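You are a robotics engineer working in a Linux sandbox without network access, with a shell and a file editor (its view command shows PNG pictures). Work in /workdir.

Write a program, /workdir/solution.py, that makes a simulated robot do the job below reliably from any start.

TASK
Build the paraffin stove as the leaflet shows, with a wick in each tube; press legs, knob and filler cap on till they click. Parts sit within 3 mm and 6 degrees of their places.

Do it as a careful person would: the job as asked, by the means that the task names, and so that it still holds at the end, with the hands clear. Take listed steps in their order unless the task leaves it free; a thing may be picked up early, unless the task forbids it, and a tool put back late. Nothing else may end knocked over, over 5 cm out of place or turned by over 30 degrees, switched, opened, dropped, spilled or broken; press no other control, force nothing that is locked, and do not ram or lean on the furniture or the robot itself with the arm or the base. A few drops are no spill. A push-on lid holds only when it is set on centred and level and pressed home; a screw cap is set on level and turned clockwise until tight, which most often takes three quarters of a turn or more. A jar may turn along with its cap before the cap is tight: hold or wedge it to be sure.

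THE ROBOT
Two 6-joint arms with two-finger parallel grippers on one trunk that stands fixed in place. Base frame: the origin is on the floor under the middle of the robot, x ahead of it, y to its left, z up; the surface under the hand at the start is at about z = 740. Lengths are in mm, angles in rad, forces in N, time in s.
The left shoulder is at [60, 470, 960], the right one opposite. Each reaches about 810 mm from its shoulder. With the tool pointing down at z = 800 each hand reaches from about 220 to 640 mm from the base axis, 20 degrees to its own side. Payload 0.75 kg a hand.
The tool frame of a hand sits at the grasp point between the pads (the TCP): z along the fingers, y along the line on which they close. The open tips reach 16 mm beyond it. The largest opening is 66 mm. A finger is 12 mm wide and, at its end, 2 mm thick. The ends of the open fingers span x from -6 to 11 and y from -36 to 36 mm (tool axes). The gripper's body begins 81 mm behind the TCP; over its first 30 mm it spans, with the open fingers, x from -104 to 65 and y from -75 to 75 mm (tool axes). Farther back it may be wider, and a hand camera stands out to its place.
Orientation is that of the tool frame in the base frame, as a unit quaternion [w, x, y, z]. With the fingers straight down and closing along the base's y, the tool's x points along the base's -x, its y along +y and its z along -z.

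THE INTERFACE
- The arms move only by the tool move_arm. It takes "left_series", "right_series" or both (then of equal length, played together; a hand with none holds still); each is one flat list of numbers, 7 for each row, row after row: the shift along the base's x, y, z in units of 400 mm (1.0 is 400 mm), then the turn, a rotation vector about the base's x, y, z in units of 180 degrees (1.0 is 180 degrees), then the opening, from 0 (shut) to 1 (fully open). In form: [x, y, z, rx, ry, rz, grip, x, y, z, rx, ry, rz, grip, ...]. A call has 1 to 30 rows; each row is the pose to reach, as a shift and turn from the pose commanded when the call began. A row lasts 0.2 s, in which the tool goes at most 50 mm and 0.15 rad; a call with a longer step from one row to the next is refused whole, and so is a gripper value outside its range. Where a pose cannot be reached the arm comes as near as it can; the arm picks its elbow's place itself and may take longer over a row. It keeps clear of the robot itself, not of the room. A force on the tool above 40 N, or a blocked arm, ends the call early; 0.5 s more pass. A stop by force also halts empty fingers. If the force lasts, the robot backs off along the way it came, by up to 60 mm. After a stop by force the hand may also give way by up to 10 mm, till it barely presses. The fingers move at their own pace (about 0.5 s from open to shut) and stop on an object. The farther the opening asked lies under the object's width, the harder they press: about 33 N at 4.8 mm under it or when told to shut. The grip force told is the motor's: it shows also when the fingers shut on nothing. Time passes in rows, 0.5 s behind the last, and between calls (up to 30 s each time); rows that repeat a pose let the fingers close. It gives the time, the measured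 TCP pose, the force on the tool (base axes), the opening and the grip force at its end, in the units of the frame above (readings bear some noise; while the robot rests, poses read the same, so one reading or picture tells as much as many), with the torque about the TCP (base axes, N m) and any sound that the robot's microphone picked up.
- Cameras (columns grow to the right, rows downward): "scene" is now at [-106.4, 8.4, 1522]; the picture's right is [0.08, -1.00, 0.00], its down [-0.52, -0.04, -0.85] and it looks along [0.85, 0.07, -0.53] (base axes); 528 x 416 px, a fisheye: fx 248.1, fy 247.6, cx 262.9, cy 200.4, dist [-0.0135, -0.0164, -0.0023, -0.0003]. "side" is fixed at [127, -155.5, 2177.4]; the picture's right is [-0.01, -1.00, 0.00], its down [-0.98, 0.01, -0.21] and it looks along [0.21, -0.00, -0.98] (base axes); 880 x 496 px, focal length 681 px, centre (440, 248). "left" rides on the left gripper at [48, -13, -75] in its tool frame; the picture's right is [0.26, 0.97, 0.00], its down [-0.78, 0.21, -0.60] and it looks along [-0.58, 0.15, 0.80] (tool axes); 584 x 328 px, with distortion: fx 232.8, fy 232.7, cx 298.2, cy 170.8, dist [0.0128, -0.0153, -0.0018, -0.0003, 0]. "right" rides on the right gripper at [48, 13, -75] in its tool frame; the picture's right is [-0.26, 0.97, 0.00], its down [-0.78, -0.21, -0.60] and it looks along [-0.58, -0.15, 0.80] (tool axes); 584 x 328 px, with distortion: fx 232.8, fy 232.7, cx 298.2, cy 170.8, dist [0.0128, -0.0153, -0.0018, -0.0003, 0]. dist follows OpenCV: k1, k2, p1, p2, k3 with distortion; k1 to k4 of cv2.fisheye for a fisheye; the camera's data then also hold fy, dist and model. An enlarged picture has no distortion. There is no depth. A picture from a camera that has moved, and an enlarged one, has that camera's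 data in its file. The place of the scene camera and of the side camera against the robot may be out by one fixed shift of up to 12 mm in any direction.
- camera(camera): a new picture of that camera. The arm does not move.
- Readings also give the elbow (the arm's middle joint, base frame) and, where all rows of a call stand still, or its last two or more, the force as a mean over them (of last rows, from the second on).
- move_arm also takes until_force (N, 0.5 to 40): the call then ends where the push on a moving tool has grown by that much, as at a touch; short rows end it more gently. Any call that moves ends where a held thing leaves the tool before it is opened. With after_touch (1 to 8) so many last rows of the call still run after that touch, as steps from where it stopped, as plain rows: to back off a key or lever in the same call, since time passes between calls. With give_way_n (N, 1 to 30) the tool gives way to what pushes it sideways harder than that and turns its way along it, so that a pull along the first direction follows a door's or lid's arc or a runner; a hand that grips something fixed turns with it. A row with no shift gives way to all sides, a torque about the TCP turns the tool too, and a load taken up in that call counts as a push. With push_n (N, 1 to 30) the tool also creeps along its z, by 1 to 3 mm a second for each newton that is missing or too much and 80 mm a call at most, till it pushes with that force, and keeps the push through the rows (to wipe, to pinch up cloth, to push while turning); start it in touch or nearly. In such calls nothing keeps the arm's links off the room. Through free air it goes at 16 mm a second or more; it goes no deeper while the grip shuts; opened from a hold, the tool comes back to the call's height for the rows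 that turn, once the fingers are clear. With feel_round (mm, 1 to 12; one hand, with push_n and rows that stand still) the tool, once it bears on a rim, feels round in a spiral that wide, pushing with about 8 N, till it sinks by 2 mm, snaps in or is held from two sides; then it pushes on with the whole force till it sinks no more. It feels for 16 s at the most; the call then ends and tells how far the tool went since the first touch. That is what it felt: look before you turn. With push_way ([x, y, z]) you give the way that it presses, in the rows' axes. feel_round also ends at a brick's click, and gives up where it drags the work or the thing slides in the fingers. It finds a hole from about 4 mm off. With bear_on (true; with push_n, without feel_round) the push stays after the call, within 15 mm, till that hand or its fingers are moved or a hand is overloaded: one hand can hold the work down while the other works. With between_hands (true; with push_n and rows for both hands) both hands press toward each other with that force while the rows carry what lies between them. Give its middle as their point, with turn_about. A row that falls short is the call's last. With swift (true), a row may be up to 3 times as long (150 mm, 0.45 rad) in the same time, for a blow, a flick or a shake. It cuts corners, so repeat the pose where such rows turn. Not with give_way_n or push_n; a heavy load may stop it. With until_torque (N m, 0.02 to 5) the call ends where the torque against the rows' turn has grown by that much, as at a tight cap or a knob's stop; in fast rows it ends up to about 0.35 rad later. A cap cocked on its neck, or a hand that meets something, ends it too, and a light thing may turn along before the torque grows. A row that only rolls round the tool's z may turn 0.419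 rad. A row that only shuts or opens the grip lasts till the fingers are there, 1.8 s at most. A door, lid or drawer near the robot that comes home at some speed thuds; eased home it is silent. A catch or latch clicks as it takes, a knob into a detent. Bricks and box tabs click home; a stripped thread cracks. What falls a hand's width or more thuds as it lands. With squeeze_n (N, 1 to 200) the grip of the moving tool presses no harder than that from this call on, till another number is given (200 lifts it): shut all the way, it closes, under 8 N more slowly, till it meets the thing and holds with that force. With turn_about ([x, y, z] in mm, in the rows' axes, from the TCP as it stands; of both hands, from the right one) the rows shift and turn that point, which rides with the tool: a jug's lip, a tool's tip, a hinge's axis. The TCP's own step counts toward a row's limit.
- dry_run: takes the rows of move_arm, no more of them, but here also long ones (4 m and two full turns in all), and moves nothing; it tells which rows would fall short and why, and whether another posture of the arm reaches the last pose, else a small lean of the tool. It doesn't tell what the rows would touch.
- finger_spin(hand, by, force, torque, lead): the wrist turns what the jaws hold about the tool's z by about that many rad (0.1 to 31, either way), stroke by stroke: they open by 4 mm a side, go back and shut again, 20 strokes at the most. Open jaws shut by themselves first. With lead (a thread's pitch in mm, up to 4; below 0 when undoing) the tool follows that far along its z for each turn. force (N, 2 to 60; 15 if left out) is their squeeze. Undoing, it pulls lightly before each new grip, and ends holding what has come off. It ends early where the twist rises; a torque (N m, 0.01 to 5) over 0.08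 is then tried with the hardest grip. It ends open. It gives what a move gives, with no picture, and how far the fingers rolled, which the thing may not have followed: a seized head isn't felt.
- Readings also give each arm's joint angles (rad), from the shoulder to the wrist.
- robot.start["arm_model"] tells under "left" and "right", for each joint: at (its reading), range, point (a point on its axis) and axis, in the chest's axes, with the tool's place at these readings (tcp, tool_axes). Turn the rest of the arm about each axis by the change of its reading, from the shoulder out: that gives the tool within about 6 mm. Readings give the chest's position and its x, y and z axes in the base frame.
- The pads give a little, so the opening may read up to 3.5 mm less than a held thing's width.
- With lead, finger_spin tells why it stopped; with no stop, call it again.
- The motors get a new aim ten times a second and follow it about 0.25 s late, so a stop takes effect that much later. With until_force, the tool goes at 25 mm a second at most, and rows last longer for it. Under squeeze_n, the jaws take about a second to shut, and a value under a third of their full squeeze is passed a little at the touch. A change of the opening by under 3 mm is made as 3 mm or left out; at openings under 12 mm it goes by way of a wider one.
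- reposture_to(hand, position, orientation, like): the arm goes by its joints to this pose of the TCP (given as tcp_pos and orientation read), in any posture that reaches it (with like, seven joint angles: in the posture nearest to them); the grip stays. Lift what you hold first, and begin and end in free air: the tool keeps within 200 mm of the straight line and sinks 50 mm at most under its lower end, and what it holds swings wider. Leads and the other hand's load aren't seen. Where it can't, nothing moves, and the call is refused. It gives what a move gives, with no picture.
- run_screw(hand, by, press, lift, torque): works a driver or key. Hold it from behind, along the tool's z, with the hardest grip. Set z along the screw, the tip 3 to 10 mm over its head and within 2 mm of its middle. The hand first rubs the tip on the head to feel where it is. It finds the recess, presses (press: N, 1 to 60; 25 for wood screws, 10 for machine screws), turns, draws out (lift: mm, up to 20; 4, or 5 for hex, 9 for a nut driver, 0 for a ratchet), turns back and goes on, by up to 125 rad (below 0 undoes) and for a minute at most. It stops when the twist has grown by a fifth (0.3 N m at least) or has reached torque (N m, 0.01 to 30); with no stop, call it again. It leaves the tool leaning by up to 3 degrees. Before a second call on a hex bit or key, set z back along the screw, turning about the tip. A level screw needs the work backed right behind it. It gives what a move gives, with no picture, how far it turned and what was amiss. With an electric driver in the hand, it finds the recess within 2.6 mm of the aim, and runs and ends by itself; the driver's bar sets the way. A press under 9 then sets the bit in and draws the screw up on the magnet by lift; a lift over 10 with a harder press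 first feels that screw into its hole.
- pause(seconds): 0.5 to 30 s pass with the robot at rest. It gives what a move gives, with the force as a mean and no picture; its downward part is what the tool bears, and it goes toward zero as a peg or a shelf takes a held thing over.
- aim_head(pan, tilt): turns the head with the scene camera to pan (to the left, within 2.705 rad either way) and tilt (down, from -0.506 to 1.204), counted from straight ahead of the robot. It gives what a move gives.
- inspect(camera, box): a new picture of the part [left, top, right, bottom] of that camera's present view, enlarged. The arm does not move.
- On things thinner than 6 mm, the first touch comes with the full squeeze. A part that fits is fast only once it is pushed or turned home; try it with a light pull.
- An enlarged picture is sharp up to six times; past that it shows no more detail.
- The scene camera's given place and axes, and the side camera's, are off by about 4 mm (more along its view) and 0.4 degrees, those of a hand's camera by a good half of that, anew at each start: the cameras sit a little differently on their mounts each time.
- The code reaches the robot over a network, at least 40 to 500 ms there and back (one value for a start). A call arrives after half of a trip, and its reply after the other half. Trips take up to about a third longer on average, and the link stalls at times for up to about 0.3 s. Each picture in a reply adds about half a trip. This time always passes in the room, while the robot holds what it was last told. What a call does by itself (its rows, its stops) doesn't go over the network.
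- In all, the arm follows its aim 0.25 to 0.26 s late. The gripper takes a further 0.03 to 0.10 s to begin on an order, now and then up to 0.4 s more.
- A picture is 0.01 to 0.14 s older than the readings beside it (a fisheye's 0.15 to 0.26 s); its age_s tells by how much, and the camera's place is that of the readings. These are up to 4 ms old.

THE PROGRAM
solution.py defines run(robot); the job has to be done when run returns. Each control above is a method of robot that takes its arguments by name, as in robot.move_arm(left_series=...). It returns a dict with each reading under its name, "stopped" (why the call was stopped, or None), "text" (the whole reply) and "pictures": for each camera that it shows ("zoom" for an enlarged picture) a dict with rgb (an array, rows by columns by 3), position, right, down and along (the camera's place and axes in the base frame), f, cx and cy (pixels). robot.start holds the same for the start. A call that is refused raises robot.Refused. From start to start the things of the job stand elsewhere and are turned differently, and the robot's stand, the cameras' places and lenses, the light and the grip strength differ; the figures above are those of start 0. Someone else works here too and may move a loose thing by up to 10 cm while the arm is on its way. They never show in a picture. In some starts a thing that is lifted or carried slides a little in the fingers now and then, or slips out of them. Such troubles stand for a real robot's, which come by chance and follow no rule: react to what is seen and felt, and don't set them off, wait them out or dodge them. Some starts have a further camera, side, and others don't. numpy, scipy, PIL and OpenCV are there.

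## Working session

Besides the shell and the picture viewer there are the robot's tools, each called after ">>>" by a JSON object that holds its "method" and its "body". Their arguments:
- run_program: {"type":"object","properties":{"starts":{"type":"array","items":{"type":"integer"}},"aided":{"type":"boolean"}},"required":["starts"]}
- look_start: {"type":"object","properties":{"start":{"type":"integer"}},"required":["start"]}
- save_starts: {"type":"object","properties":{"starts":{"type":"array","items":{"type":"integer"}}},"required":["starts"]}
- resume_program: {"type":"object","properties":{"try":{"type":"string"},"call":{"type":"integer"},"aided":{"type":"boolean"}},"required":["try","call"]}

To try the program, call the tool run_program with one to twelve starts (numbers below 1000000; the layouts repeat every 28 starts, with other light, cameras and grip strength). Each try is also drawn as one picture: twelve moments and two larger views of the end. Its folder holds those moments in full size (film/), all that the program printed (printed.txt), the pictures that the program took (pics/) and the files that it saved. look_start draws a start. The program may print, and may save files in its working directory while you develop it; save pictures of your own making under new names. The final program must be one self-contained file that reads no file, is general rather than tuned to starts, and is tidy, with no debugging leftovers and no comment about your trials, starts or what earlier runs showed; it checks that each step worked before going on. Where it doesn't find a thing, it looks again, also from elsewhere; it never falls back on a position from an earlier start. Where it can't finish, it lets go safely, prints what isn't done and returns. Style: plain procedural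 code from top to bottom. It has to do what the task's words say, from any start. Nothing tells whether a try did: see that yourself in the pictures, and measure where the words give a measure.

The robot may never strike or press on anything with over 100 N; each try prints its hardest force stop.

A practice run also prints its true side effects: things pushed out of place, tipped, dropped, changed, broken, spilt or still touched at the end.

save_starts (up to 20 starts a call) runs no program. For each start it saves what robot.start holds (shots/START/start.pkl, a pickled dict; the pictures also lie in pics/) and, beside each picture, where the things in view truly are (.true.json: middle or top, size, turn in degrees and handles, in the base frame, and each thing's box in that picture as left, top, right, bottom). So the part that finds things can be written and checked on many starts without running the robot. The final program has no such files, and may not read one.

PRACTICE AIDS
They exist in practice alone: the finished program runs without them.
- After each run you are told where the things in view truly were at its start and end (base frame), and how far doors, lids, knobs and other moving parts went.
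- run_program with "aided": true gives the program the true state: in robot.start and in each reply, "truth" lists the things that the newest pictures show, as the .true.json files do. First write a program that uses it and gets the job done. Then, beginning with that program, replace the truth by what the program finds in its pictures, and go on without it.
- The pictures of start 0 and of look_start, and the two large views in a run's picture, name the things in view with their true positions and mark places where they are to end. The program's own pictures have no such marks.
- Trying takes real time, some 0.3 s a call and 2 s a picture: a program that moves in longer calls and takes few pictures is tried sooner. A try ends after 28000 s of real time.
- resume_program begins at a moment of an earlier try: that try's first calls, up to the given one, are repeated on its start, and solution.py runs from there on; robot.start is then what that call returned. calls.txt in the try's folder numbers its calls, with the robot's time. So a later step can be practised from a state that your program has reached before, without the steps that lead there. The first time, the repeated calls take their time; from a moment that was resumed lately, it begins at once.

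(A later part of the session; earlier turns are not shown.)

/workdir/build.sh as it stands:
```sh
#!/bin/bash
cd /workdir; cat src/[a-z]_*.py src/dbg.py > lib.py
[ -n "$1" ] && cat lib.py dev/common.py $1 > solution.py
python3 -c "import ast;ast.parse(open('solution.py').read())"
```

```bash
cd /workdir && cat src/d_motion.py src/dbg.py dev/full.py dev/common.py lq.sh
```

```text
# ---------------------------------------------------------------- moving

def settle_reading(arm, q, T, turn_noise, joint_noise=20.):
    """Joint angles that agree best with the angles q and the tool pose T (noise in mrad)."""
    weight = np.array([10.] * 3 + [1000 / turn_noise] * 3)
    A = np.vstack([jacobian(arm, q) * weight[:, None], np.eye(6) * 1000 / joint_noise])
    best = q
    for _ in range(2):
        miss = np.r_[gap(T, links(arm, best)[2]) * weight, (q - best) * 1000 / joint_noise]
        best = best + np.linalg.lstsq(A, miss, rcond=None)[0]
    return best


def read_pose(reply, side):
    T = shift(reply[side + '_tcp_pos'])
    T[:3, :3] = Rotation.from_quat(np.roll(reply[side + '_orientation'], -1)).as_matrix()
    return T


def take(reply):
    """Notes what a reply tells about the arms."""
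    for arm in WORLD.arms:
        q = np.array(reply[arm.side + '_joint angles'])[JOINTS] * arm.signs
        arm.q = settle_reading(arm, q, read_pose(reply, arm.side), 1.1, 0.6)
        arm.width = float(reply[arm.side + '_grip_width'])
    return listen(reply)


def listen(reply):
    """A click tells that the press-on part in work is fast; from then on it must not be pulled."""
    heard = ' '.join(line for line in reply.get('text', '').splitlines() if line.startswith('heard'))
    if WORLD.current and WORLD.current.shape.craft.press and ('snap' in heard or 'click' in heard):
        WORLD.current.fast = True
    return reply


def make_arm(side, start):
    hand = 1 if side == 'left' else -1
    told = start['arm_model'][side]
    tool = shift(start[side + '_tcp_pos'])
    tool[:3, :3] = Rotation.from_matrix(np.transpose(told['tool_axes'])).as_matrix()
    mount = inv(tool) @ picture_pose(start['pictures'][side])
    arm = Record(side=side, signs=np.array([-hand, 1, 1, -hand, 1, -hand]), base=np.eye(4), offset=np.zeros(6),
                 shoulder=np.array(told['point'][1]) + np.round(start['chest position']), given_mount=mount,
                 mount=mount, width=66., grip=1., load=None, bearing=False, calibrated=False, retreat=None,
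                 rest=np.array([-0.1 * hand, -0.5, 1.9, 0, 1.2, 0]))
    arm.q = np.array(told['at'])[JOINTS] * arm.signs
    arm.aim = arm.q
    arm.drag = np.array([[0, 0, 3.5, 0], [-2, -21, 4, 16], [-2, -5, 5, 5], [0, 0, 5, 1], [0, -2, 5, 0], [0, 0, 6, 0]], float)
    arm.drag_cover = np.array([np.diag(np.square(s)) for s in
                               ([2, 0, 2, 0], [3, 9, 3, 5], [3, 4, 3, 3], [2, 3, 4, 2], [2, 3, 2, 2], [2, 0, 4, 0])], float)
    return arm


def other(arm):
    return WORLD.arms[arm is WORLD.arms[0]]


def drag_terms(arm, q, way):
    """A joint rests off its aim by a sag and, along the way it came, by friction; both grow with its load."""
    _, fore, tool = links(arm, q + 1e-4 * np.eye(7, 6, -1))
    height = 0.8 * fore[:, 2, 3] + 0.9 * carry(tool, -HAND * UP)[:, 2] + 0.6 * carry(tool, -120 * UP)[:, 2]
    load = (height[0] - height[1:]) * 1e4 / [1, 900, 450, 48, 48, 1]
    return np.stack([np.ones(6), load, way, way * np.abs(load)], 1)


def strain_for(arm, q, point, force):
    """How far the aims must lead for the point (tool frame) to push with this force."""
    return jacobian(arm, q, point)[:3].T @ force / 1000 / STIFFNESS


def aim_for(arm, q, way=np.zeros(6)):
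    aim = q + (drag_terms(arm, q, way) * arm.drag).sum(1) / 1000
    if arm.load and arm.bearing:
        aim += strain_for(arm, q, carry(arm.load.hold, arm.load.shape.middle), arm.load.shape.craft.weight * UP)
    return aim


def learn_drag(arm, before, goal, way):
    """Corrects sag and friction by where the joints came to rest."""
    terms, miss = drag_terms(arm, goal, way), (goal - arm.q) * 1000
    wander = 0.05 + min(3, 6 * np.abs(goal - before).max())
    for j in np.nonzero(np.abs(way) > 0.99)[0]:
        cover = arm.drag_cover[j] + np.diag([wander, 0, wander, 0])
        gain = cover @ terms[j] / (terms[j] @ cover @ terms[j] + (1, 2, 2, 40, 12, 40)[j])
        arm.drag[j] += gain * np.clip(miss[j], -12, 12)
        arm.drag[j, 2:] = np.maximum(arm.drag[j, 2:], 0)
        arm.drag_cover[j] = cover - np.outer(gain, terms[j] @ cover)


def reposture(arm, aim):
    T = links(arm, aim)[2]
    like = np.insert(aim * arm.signs, 2, 0.)
    reply = take(WORLD.robot.reposture_to(hand=arm.side, position=T[:3, 3].tolist(), like=like.tolist(),
                                          orientation=np.roll(Rotation.from_matrix(T[:3, :3]).as_quat(), 1).tolist()))
    arm.aim = None if reply['stopped'] else aim
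    return reply


def play(arm, aims, **options):
    """Sends joint aims as rows. After a stop the last commanded pose is unknown and is first set anew."""
    if arm.aim is None:
        reposture(arm, aim_for(arm, arm.q))
    if arm.aim is None:
        raise Trouble(f'the {arm.side} arm is held fast')
    start = links(arm, arm.aim)[2]
    way = gap(links(arm, aims[0])[2], start)
    aims = list(np.linspace(arm.aim, aims[0], int(max(norm(way[:3]) / 35, norm(way[3:]) / 0.11)) + 2)[1:-1]) + list(aims)
    rows = [np.r_[gap(T, start) / ([400] * 3 + [np.pi] * 3), arm.grip] for T in links(arm, np.array(aims))[2]]
    reply = take(WORLD.robot.move_arm(**{arm.side + '_series': np.ravel(rows).tolist()}, **options))
    arm.aim = None if reply['stopped'] or 'out of reach' in reply['text'] else aims[-1]
    check_load(arm)
    return reply


def check_load(arm):
    if arm.load and arm.width < 0.6:
        lose(arm.load, 'has slipped out of the fingers')


def lose(thing, how):
    """Forgets where a thing is; one that slips out right over the place it came from is first looked for there."""
    pose, home, thing.home = pose_of(thing), thing.home if thing.arm else None, None
    thing.last = carry(pose, thing.shape.middle)
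    if thing.arm:
        thing.arm.load, thing.tumbled = None, True
    else:
        thing.not_at.append(thing.last)
    thing.pose = home if home is not None and norm((pose - home)[:2, 3]) < 25 else None
    thing.arm, thing.examined = None, False
    raise Trouble(f'the {thing.name} {how}')


def straight(A, B, steps):
    way = gap(B, A)
    return np.array([twist(way * (i + 1) / steps, A[:3, 3]) @ A for i in range(steps)])


def glide(arm, goal, pace=18., free=True):
    """Moves the tool straight to the goal, so many mm a row, and makes up for the joints' friction."""
    before, here = arm.q, tool_pose(arm)
    way = gap(goal, here)
    steps = int(np.clip(max(norm(way[:3]) / pace, norm(way[3:]) / 0.07) + 1, 1, 25))
    path = solve(arm, straight(here, goal, steps))
    moves = np.diff(np.vstack([before, path]), axis=0)
    if np.abs(moves).max() > 0.3 or not reachable(path, -0.08).all():
        raise Trouble(f'the {arm.side} arm cannot follow the way')
    ways = np.clip(moves * steps / 0.0007, -1, 1)
    aims = [aim_for(arm, q, w) for q, w in zip(path, ways)]
    reply = play(arm, aims + [aims[-1], aim_for(arm, path[-1])])
    if free and not reply['stopped']:
        learn_drag(arm, before, path[-1], ways[-1])
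    return reply


def go(arm, goal, within, point=PAD, free=True):
    """Moves straight till the point, given in the tool frame, is where it should be; its height matters less."""
    stops = 0
    for _ in range(5 if free else 3):
        miss = gap(goal, tool_pose(arm), point)
        if norm(miss[:3] * [1, 1, 0.5]) < within and norm(miss[3:]) < 0.015 * within or stops > 1:
            break
        stops += bool(glide(arm, goal, 18 if free else 7, free)['stopped'])
    return norm(gap(goal, tool_pose(arm), point)[:3])


def set_grip(arm, width):
    """Opens the fingers to so many mm; 0 shuts them hard."""
    arm.grip = float(np.clip(width / 66, 0, 1))
    play(arm, [aim_for(arm, arm.q)] * 5)
    return arm.width


def open_wide(arm):
    if arm.grip < 1 and clearance(arm, arm.q, room(), width=66) > 5:
        set_grip(arm, 66)


def withdraw(arm):
    """Takes the hand straight back out of a tight spot."""
    goal, arm.retreat = arm.retreat, None
    if goal is not None:
        glide(arm, goal, 10, free=False)


def clearance(arm, q, solids, load=None, width=None, alone=False):
    """The least distance of the arm and its load from the room, its own base and the other arm."""
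    centres, radii = arm_balls(arm, q, width, load)
    centres, radii = centres[..., :-3, :], radii[:-3]
    least = (distance(centres, solids) - radii).min(-1)
    hand = slice(len(FINGERS) + len(GRIPPER) + 2)
    least = np.minimum(least, (norm(centres[..., hand, :2] - arm.shoulder[:2]) - radii[hand]).min(-1) - 70)
    least = np.minimum(least, np.minimum(720 - np.abs(centres[..., 1]).max(-1), centres[..., hand, 0].min(-1) - 60))
    return least if alone else np.minimum(least, apart(arm, centres, radii) - 20)


def apart(arm, centres, radii, their_q=None):
    theirs, their_radii = arm_balls(other(arm), other(arm).q if their_q is None else their_q)
    squares = (centres ** 2).sum(-1)[..., None] + (theirs ** 2).sum(-1) - 2 * centres @ theirs.T
    return (np.sqrt(np.maximum(squares, 0)) - their_radii - radii[:, None]).min((-1, -2))


def load_of(arm):
    return carry(arm.load.hold, arm.load.shape.beads) if arm.load else None


def detours(arm, ends, count):
    """Random postures above the two ends of a way, and above its middle."""
    moves = shift(RNG.uniform([-90, -60, 20], [30, 60, 240], (count, 3)))
    raised = [solve(arm, moves @ tool_pose(arm, q), np.sign(q[4] + arm.offset[4])) for q in ends]
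    between = ends[0] + RNG.uniform(-0.2, 1.2, (2 * count, 1)).clip(0, 1) * (ends[1] - ends[0])
    between += RNG.normal(size=(2 * count, 6)) * RNG.uniform(0, 0.5, (2 * count, 1))
    between[:, 1] -= RNG.uniform(0.05, 0.9, 2 * count)
    postures = np.vstack(raised + [between])
    return postures[reachable(postures)]


def route(arm, goal):
    """Postures that lead to the goal well clear of everything: straight there, or by one or two detours."""
    solids, load = room(arm.load), load_of(arm)
    ends = np.array([arm.q, goal])
    spare = clearance(arm, ends, solids, load) - 3

    def lowest(path):
        centres, radii = arm_balls(arm, path, load=load)
        return (centres[..., 2] - radii)[:, radii < 40].min(-1)

    def roomy(path):
        growth = 0.15 * norm((path[:, None] - ends) * LEVERS)
        return ((lowest(path) > np.minimum(WORLD.board.pose[2, 3] + 115, (lowest(ends) - 3 + growth).min(1)))
                & (clearance(arm, path, solids, load) > np.minimum(wanted, (spare + growth).min(1))))

    def clear(a, b):
        path = np.linspace(a, b, int(norm((b - a) * LEVERS) / 25) + 3)
        return roomy(path[1::4]).all() and roomy(path).all()

    for wanted in (35, 35, 22) if arm.calibrated else (70, 70, 55):
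        if clear(*ends):
            return [goal]
        vias = detours(arm, ends, 40)
        outs, ins = [], []
        for via in sorted(vias[roomy(vias)], key=lambda q: norm((q - ends) * LEVERS).sum()):
            out, back = clear(ends[0], via), clear(via, goal)
            if out and back:
                return [via, goal]
            outs, ins = outs + [via] * bool(out), ins + [via] * bool(back)
        pairs = [(a, b) for a in outs for b in ins]
        for i in RNG.permutation(len(pairs))[:80]:
            if clear(*pairs[i]):
                return [*pairs[i], goal]
    return None


def travel(arm, goal):
    """Takes the arm to a posture by its joints; the other arm makes way if need be."""
    corners = route(arm, goal)
    if corners is None and not other(arm).load and norm(other(arm).q - other(arm).rest) > 0.3:
        park(other(arm), insist=False)
        corners = route(arm, goal)
    if corners is None:
        raise Trouble(f'the {arm.side} arm finds no clear way')
    for corner in corners:
        hops = int(np.abs((corner - arm.q) * [1, 1, 1, .6, .8, .4]).max() / 0.9) + 1
        for q in np.linspace(arm.q, corner, hops + 1)[1:]:
            hop(arm, q)


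def hop(arm, q, splits=2):
    """One move by the joints. In a stretched arm friction alone can pass for a force; there it goes on slowly."""
    for _ in range(4):
        try:
            stopped = reposture(arm, aim_for(arm, q, 0.8 * np.clip((q - arm.q) / 0.02, -1, 1)))['stopped']
        except WORLD.robot.Refused:
            if not splits:
                raise Trouble(f'the {arm.side} arm refuses its way')
            hop(arm, (arm.q + q) / 2, splits - 1)
            return hop(arm, q, splits - 1)
        check_load(arm)
        if np.abs(arm.q - q).max() < (0.12 if stopped else 0.4):
            return
        if stretch(arm.q) < 500 or not creep(arm, q):
            break
    raise Trouble(f'the {arm.side} arm was held up')


def creep(arm, q):
    """Goes slowly some way towards a posture, as far as the wrist stays bent; tells whether the arm got on."""
    start, length = arm.q, norm((q - arm.q) * LEVERS)
    path = start + np.outer(np.minimum(np.arange(1, 25) * 8 / length, 1), q - start)
    path = path[np.minimum.accumulate(path[:, 4] * np.sign(start[4])) > 0.12]
    if len(path):
        play(arm, [aim_for(arm, p, np.clip((q - start) / 0.02, -1, 1)) for p in path])
    return not len(path) or norm((arm.q - start) * LEVERS) > min(25, length / 2)


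def steady(arm):
    """Takes the strain off the joints, so that they stop creeping."""
    play(arm, [aim_for(arm, arm.q)] * 2)


def park(arm, insist=True):
    if norm(arm.q - arm.rest) > 0.15 and (insist or route(arm, arm.rest)):
        travel(arm, arm.rest)


def heading(azimuth, tilt, roll=0.):
    """Axes whose z leans from straight down towards the azimuth."""
    return spin(2, azimuth) @ spin(1, np.pi - np.asarray(tilt)) @ spin(2, roll)


def lookouts(arm, target, reach, tilts, azimuths=(-np.pi, np.pi), count=1500, spare=35):
    """Free postures in which the hand's camera looks at the target from the given distances and directions."""
    turn = heading(RNG.uniform(*azimuths, count), RNG.uniform(*tilts, count), RNG.uniform(-np.pi, np.pi, count))
    cameras = shift(target) @ turn @ shift(0, 0, -RNG.uniform(*reach, count)) @ spin(0, -0.25)
    q = np.vstack([solve(arm, cameras @ inv(arm.mount), bend) for bend in (1, -1)])
    q = q[reachable(q, 0.05) & (np.abs(q[:, 3]) < 2.0)][:400]
    return q[clearance(arm, q, room(arm.load), load_of(arm)) > spare] if len(q) else q


import pickle as _pickle, types as _types, time as _time, sys as _sys, traceback as _tb, os as _os
np.set_printoptions(precision=2, suppress=True, linewidth=200)
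class _P(_pickle.Pickler):
    def reducer_override(self, o):
        return (_types.SimpleNamespace, (), dict(vars(o))) if type(o) is Record else NotImplemented
class _U(_pickle.Unpickler):
    def find_class(self, m, n): return Record if n == 'SimpleNamespace' else super().find_class(m, n)
class _pk:
    dump = staticmethod(lambda o, f: (_P(f).dump(o), f.close()))
    load = staticmethod(lambda f: _U(f).load())
DBG = Record(n=0, log=[], calls=0, t0=_time.time(), fits=[], truth={}, spent={}, now=0, glides=[], fit_time=0)
import builtins as _b
def _out(*a):
    if WORLD.robot is None and not DBG.calls or DBG.__dict__.get('loud'): return _b.print(*a)
    with open('say.txt', 'a') as f: _b.print(*a, file=f)
def print(*a, **k):
    _b.print(*a, **k)
    if DBG.calls and not DBG.__dict__.get('loud'): _out(*a)
def say(*a):
    _out(f'[{DBG.calls}]', *[round(float(v), 2) if isinstance(v, (float, np.floating)) else v for v in a])
def overlay(pic, items, s=1):
    im = (255 * (pic.rgb[:, :, ::-1] / 255.) ** 0.7).astype(np.uint8)
    im = cv2.resize(im, None, fx=s, fy=s, interpolation=cv2.INTER_CUBIC)
    for uv, col in items:
        for u in uv:
            if np.abs(u).max() < 5000: cv2.circle(im, tuple(np.round(((u + .5) * s - .5) * 16).astype(int)), 9, col, -1, cv2.LINE_AA, 4)
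    return im[::-1, ::-1].copy() if pic.arm else im
def shape_name(shape): return ([k for k, v in globals().items() if v is shape] + ['STOVE'])[0]
class Spy:
    def __init__(self, robot): self.r = robot; self.start = robot.start; self.Refused = robot.Refused
    def __getattr__(self, name):
        def f(**kw):
            t0 = _time.time(); r = getattr(self.r, name)(**kw); DBG.calls += 1; DBG.spent[name] = DBG.spent.get(name, 0) + _time.time() - t0; DBG.now = r.get('time_s', DBG.now)
            for t in r.get('truth') or []: DBG.truth[(t['name'], round(t['centre'][0] / 20), round(t['centre'][1] / 20))] = t
            DBG.log.append((name, kw, {k: v for k, v in r.items() if k not in ('pictures', 'truth')})); DBG.last = r
            if r.get('stopped'): say('STOPPED', name, r['stopped'].replace('the force on the tool passed its limit at', 'F').replace('(the readings are from after the stop)', '')[:110])
            for l in r.get('text', '').split('\n'):
                if any(w in l for w in ('sound', 'click', 'thud', 'heard')): say('SOUND', l[:150])
            return r
        return f
def slim(o):
    d = {k: v for k, v in vars(o).items() if k not in ('fields', 'arm', 'stance', 'rgb')}
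    d['arm'] = o.arm.side if o.arm else None; d['stance'] = [(q, w) for _, q, w in o.stance]; d['camera'] = camera_pose(o)
    return d
_develop = develop
def develop(p, arm):
    pic = _develop(p, arm); pic.id = DBG.calls
    return pic
def keep(pic, name):
    _pk.dump(dict(slim(pic), rgb=pic.rgb), open(name + '.pic', 'wb'))
def save_state(name):
    robot = WORLD.robot; WORLD.robot = None
    for p in [WORLD.scene] + [a.whole for a in WORLD.arms]: p.fields = {}
    shapes = [t.shape for t in WORLD.things]
    for t in WORLD.things: t.shape = shape_name(t.shape) if any(v is t.shape for v in globals().values()) else t.shape
    _pk.dump(WORLD, open(f'{name}.state', 'wb')); WORLD.robot = robot
    for t, s in zip(WORLD.things, shapes): t.shape = s
    say('state', name)
def load_state(path, robot=None):
    vars(WORLD).update(vars(_pk.load(open(path, 'rb')))); WORLD.robot = robot
    for t in WORLD.things:
        if isinstance(t.shape, str): t.shape = globals()[t.shape]
def load_pic(path):
    d = _pk.load(open(path, 'rb')); d['arm'] = {a.side: a for a in WORLD.arms}.get(d['arm']); d['fields'] = {}
    d['stance'] = [(a, q, w) for a, (q, w) in zip(WORLD.arms, d['stance'])]
    return Record(**d)
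_fit = fit
def fit(shape, guess, slacks, pics, others):
    t0 = _time.time(); r = _fit(shape, guess, slacks, pics, others); DBG.fit_time += _time.time() - t0
    if DBG.__dict__.get('quiet'): return r
    nm = shape_name(shape); DBG.n += 1
    d = gap(r.pose, guess, shape.middle)
    say(f'  fit{DBG.n}', nm, [p.id for p in pics], f'sc {r.score:.2f} n {r.count}', d[:3], d[3:] / DEG)
    if WORLD.robot:
        for p in pics:
            if not _os.path.exists(f'p{p.id}.pic'): keep(p, f'p{p.id}')
        DBG.fits.append(dict(n=DBG.n, shape=nm, guess=guess, slacks=slacks, pics=[p.id for p in pics], others=others, pose=r.pose, score=r.score,
                             uv=[s.uv + s.A @ r.x if r.count else s.uv for s in r.seen]))
    return r
def guarded(job, robot):
    try: job(Spy(robot))
    except Exception: print(_tb.format_exc()[-600:])
    _pk.dump((DBG.log, DBG.fits, DBG.truth), open('log.pkl', 'wb'))
    _pk.dump(DBG.glides, open('glides.pkl', 'wb'))
    say('real time', _time.time() - DBG.t0, {k: round(v) for k, v in DBG.spent.items()}, 'fits', DBG.fit_time)
def named(n): return [t for t in WORLD.things if t.name == n]
_prepare = prepare
def prepare():
    save_state(f'b_{DBG.calls}'); _prepare(); save_state(f's0_{DBG.calls}')
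def run(robot): guarded(_run, robot)
def named(n): return [t for t in WORLD.things if t.name == n]
def resume(path, robot):
    load_state(path, robot); take(robot.start)
    if not WORLD.built: WORLD.built = [WORLD.tank]
    for t in WORLD.things:
        if not isinstance(vars(t).get('failures'), int): t.failures = 0
        vars(t).setdefault('examined', False); vars(t).setdefault('missed', False); vars(t).setdefault('home', None); vars(t).setdefault('detours', 0); vars(t).setdefault('not_at', []); t.last = None if np.ndim(vars(t).get('last')) != 1 else t.last; vars(t).setdefault('fast', False); vars(t).setdefault('tumbled', t.shape is KNOB)
    for p in [WORLD.scene] + [a.whole for a in WORLD.arms]: vars(p).setdefault('fix', np.eye(4))
    for a in WORLD.arms: vars(a).setdefault('bearing', False); vars(a).setdefault('retreat', None)
def traced(name, show):
    f = globals()[name]
    def g(*a, **k):
        r = f(*a, **k); say(name, *show(r, *a, **k)); return r
    globals()[name] = g
def _rel(t, seat):
    R = inv(seat) @ pose_of(t); return R[:3, 3], R[:2, 2] / DEG
def _F(arm): return DBG.last.get(arm.side + '_wrist_force')
traced('measure', lambda r, t, seat, p: _rel(t, seat))
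traced('enter', lambda r, t, seat: (r, *_rel(t, seat), _F(t.arm)))
traced('press', lambda r, t, seat: (r, *_rel(t, seat)))
traced('seated', lambda r, t, seat: (r, t.name, *_rel(t, seat)))
traced('set_down', lambda r, t, place: (t.name, t.pose[:3, 3], t.pose[:3, 2]))
traced('search', lambda r, t, *a: (t.name, *((carry(t.pose, t.shape.middle).round(), t.pose[:3, 2]) if r else ('not found',))))
traced('pick_up', lambda r, p: (p.thing.name, p.arm.side, f'{p.merit:.1f} t{np.arccos(-p.grip[2,2])/DEG:.0f}{"u" if p.grip[2,0]>0 else "d"} h{carry(p.grip, PAD)[2]:.0f}', 'width', p.arm.width, _F(p.arm)))
_install = install
def install(name, nominal):
    _install(name, nominal); say('=== DONE', name, len(WORLD.built) - 1, 'time', DBG.now, 'real', _time.time() - DBG.t0); save_state(f's{len(WORLD.built) - 1}_{DBG.calls}')
_run = run
_glide = glide
def glide(arm, goal, pace=18., free=True):
    q0, drag, n0 = arm.q, arm.drag.copy(), DBG.calls; r = _glide(arm, goal, pace, free)
    DBG.glides.append(dict(call=DBG.calls, side=arm.side, q0=q0, goal=solve(arm, goal), q=arm.q, drag=drag, free=free, pace=pace, miss=gap(tool_pose(arm), goal, PAD), load=arm.load.name if arm.load else None,
                           by=_sys._getframe(1).f_code.co_name + '<' + _sys._getframe(2).f_code.co_name, way=gap(goal, tool_pose(arm, q0), PAD)))
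    return r
#!/bin/bash
# only the unusual lines of a run
cd /workdir; for d in "$@"; do echo "== $d"; python3 - $d <<'PY'
import sys,re
L=[l.rstrip() for l in open(sys.argv[1]+'/say.txt')]
L=[l for l in L if not re.match(r'\[\d+\] +(fit|state)',l)]
block=[]; out=[]; first=True
for l in L:
    block.append(l[:130])
    if '=== DONE' in l:
        if first:
            first=False; block=[b for b in block if not (re.match(r'\[1\d\] search',b) and 'not found' not in b)]
        n=lambda w: sum(w in b for b in block)
        name=l.split('DONE ')[1].split(' time')[0]
        odd=n('trying')+n('STOPPED')+n('False')+n('set_down')+n('search')+n('thud')+(n('pick_up')!=1)+(n('measure')>(2 if 'outer' in l or 'shield' in l else 1))
        m=[b for b in block if 'pick_up' in b]
        if odd: print(' '.join(out)); out=[]; print('\n'.join(block))
        else: out.append(name.split()[0][:4]+':'+re.search(r'(left|right) (\S+)',m[0]).group(0).replace('left ','L').replace('right ','R'))
        block=[]
print(' '.join(out)); print('\n'.join(block))
PY
done
```

```bash
cd /workdir && ./build.sh dev/full.py && wc solution.py && df -h . | tail -1 && du -sh runs
```

```text
  2132  13795 102635 solution.py
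/dev/vda        252G  5.8G   76G   8% /
3.6G	runs
```

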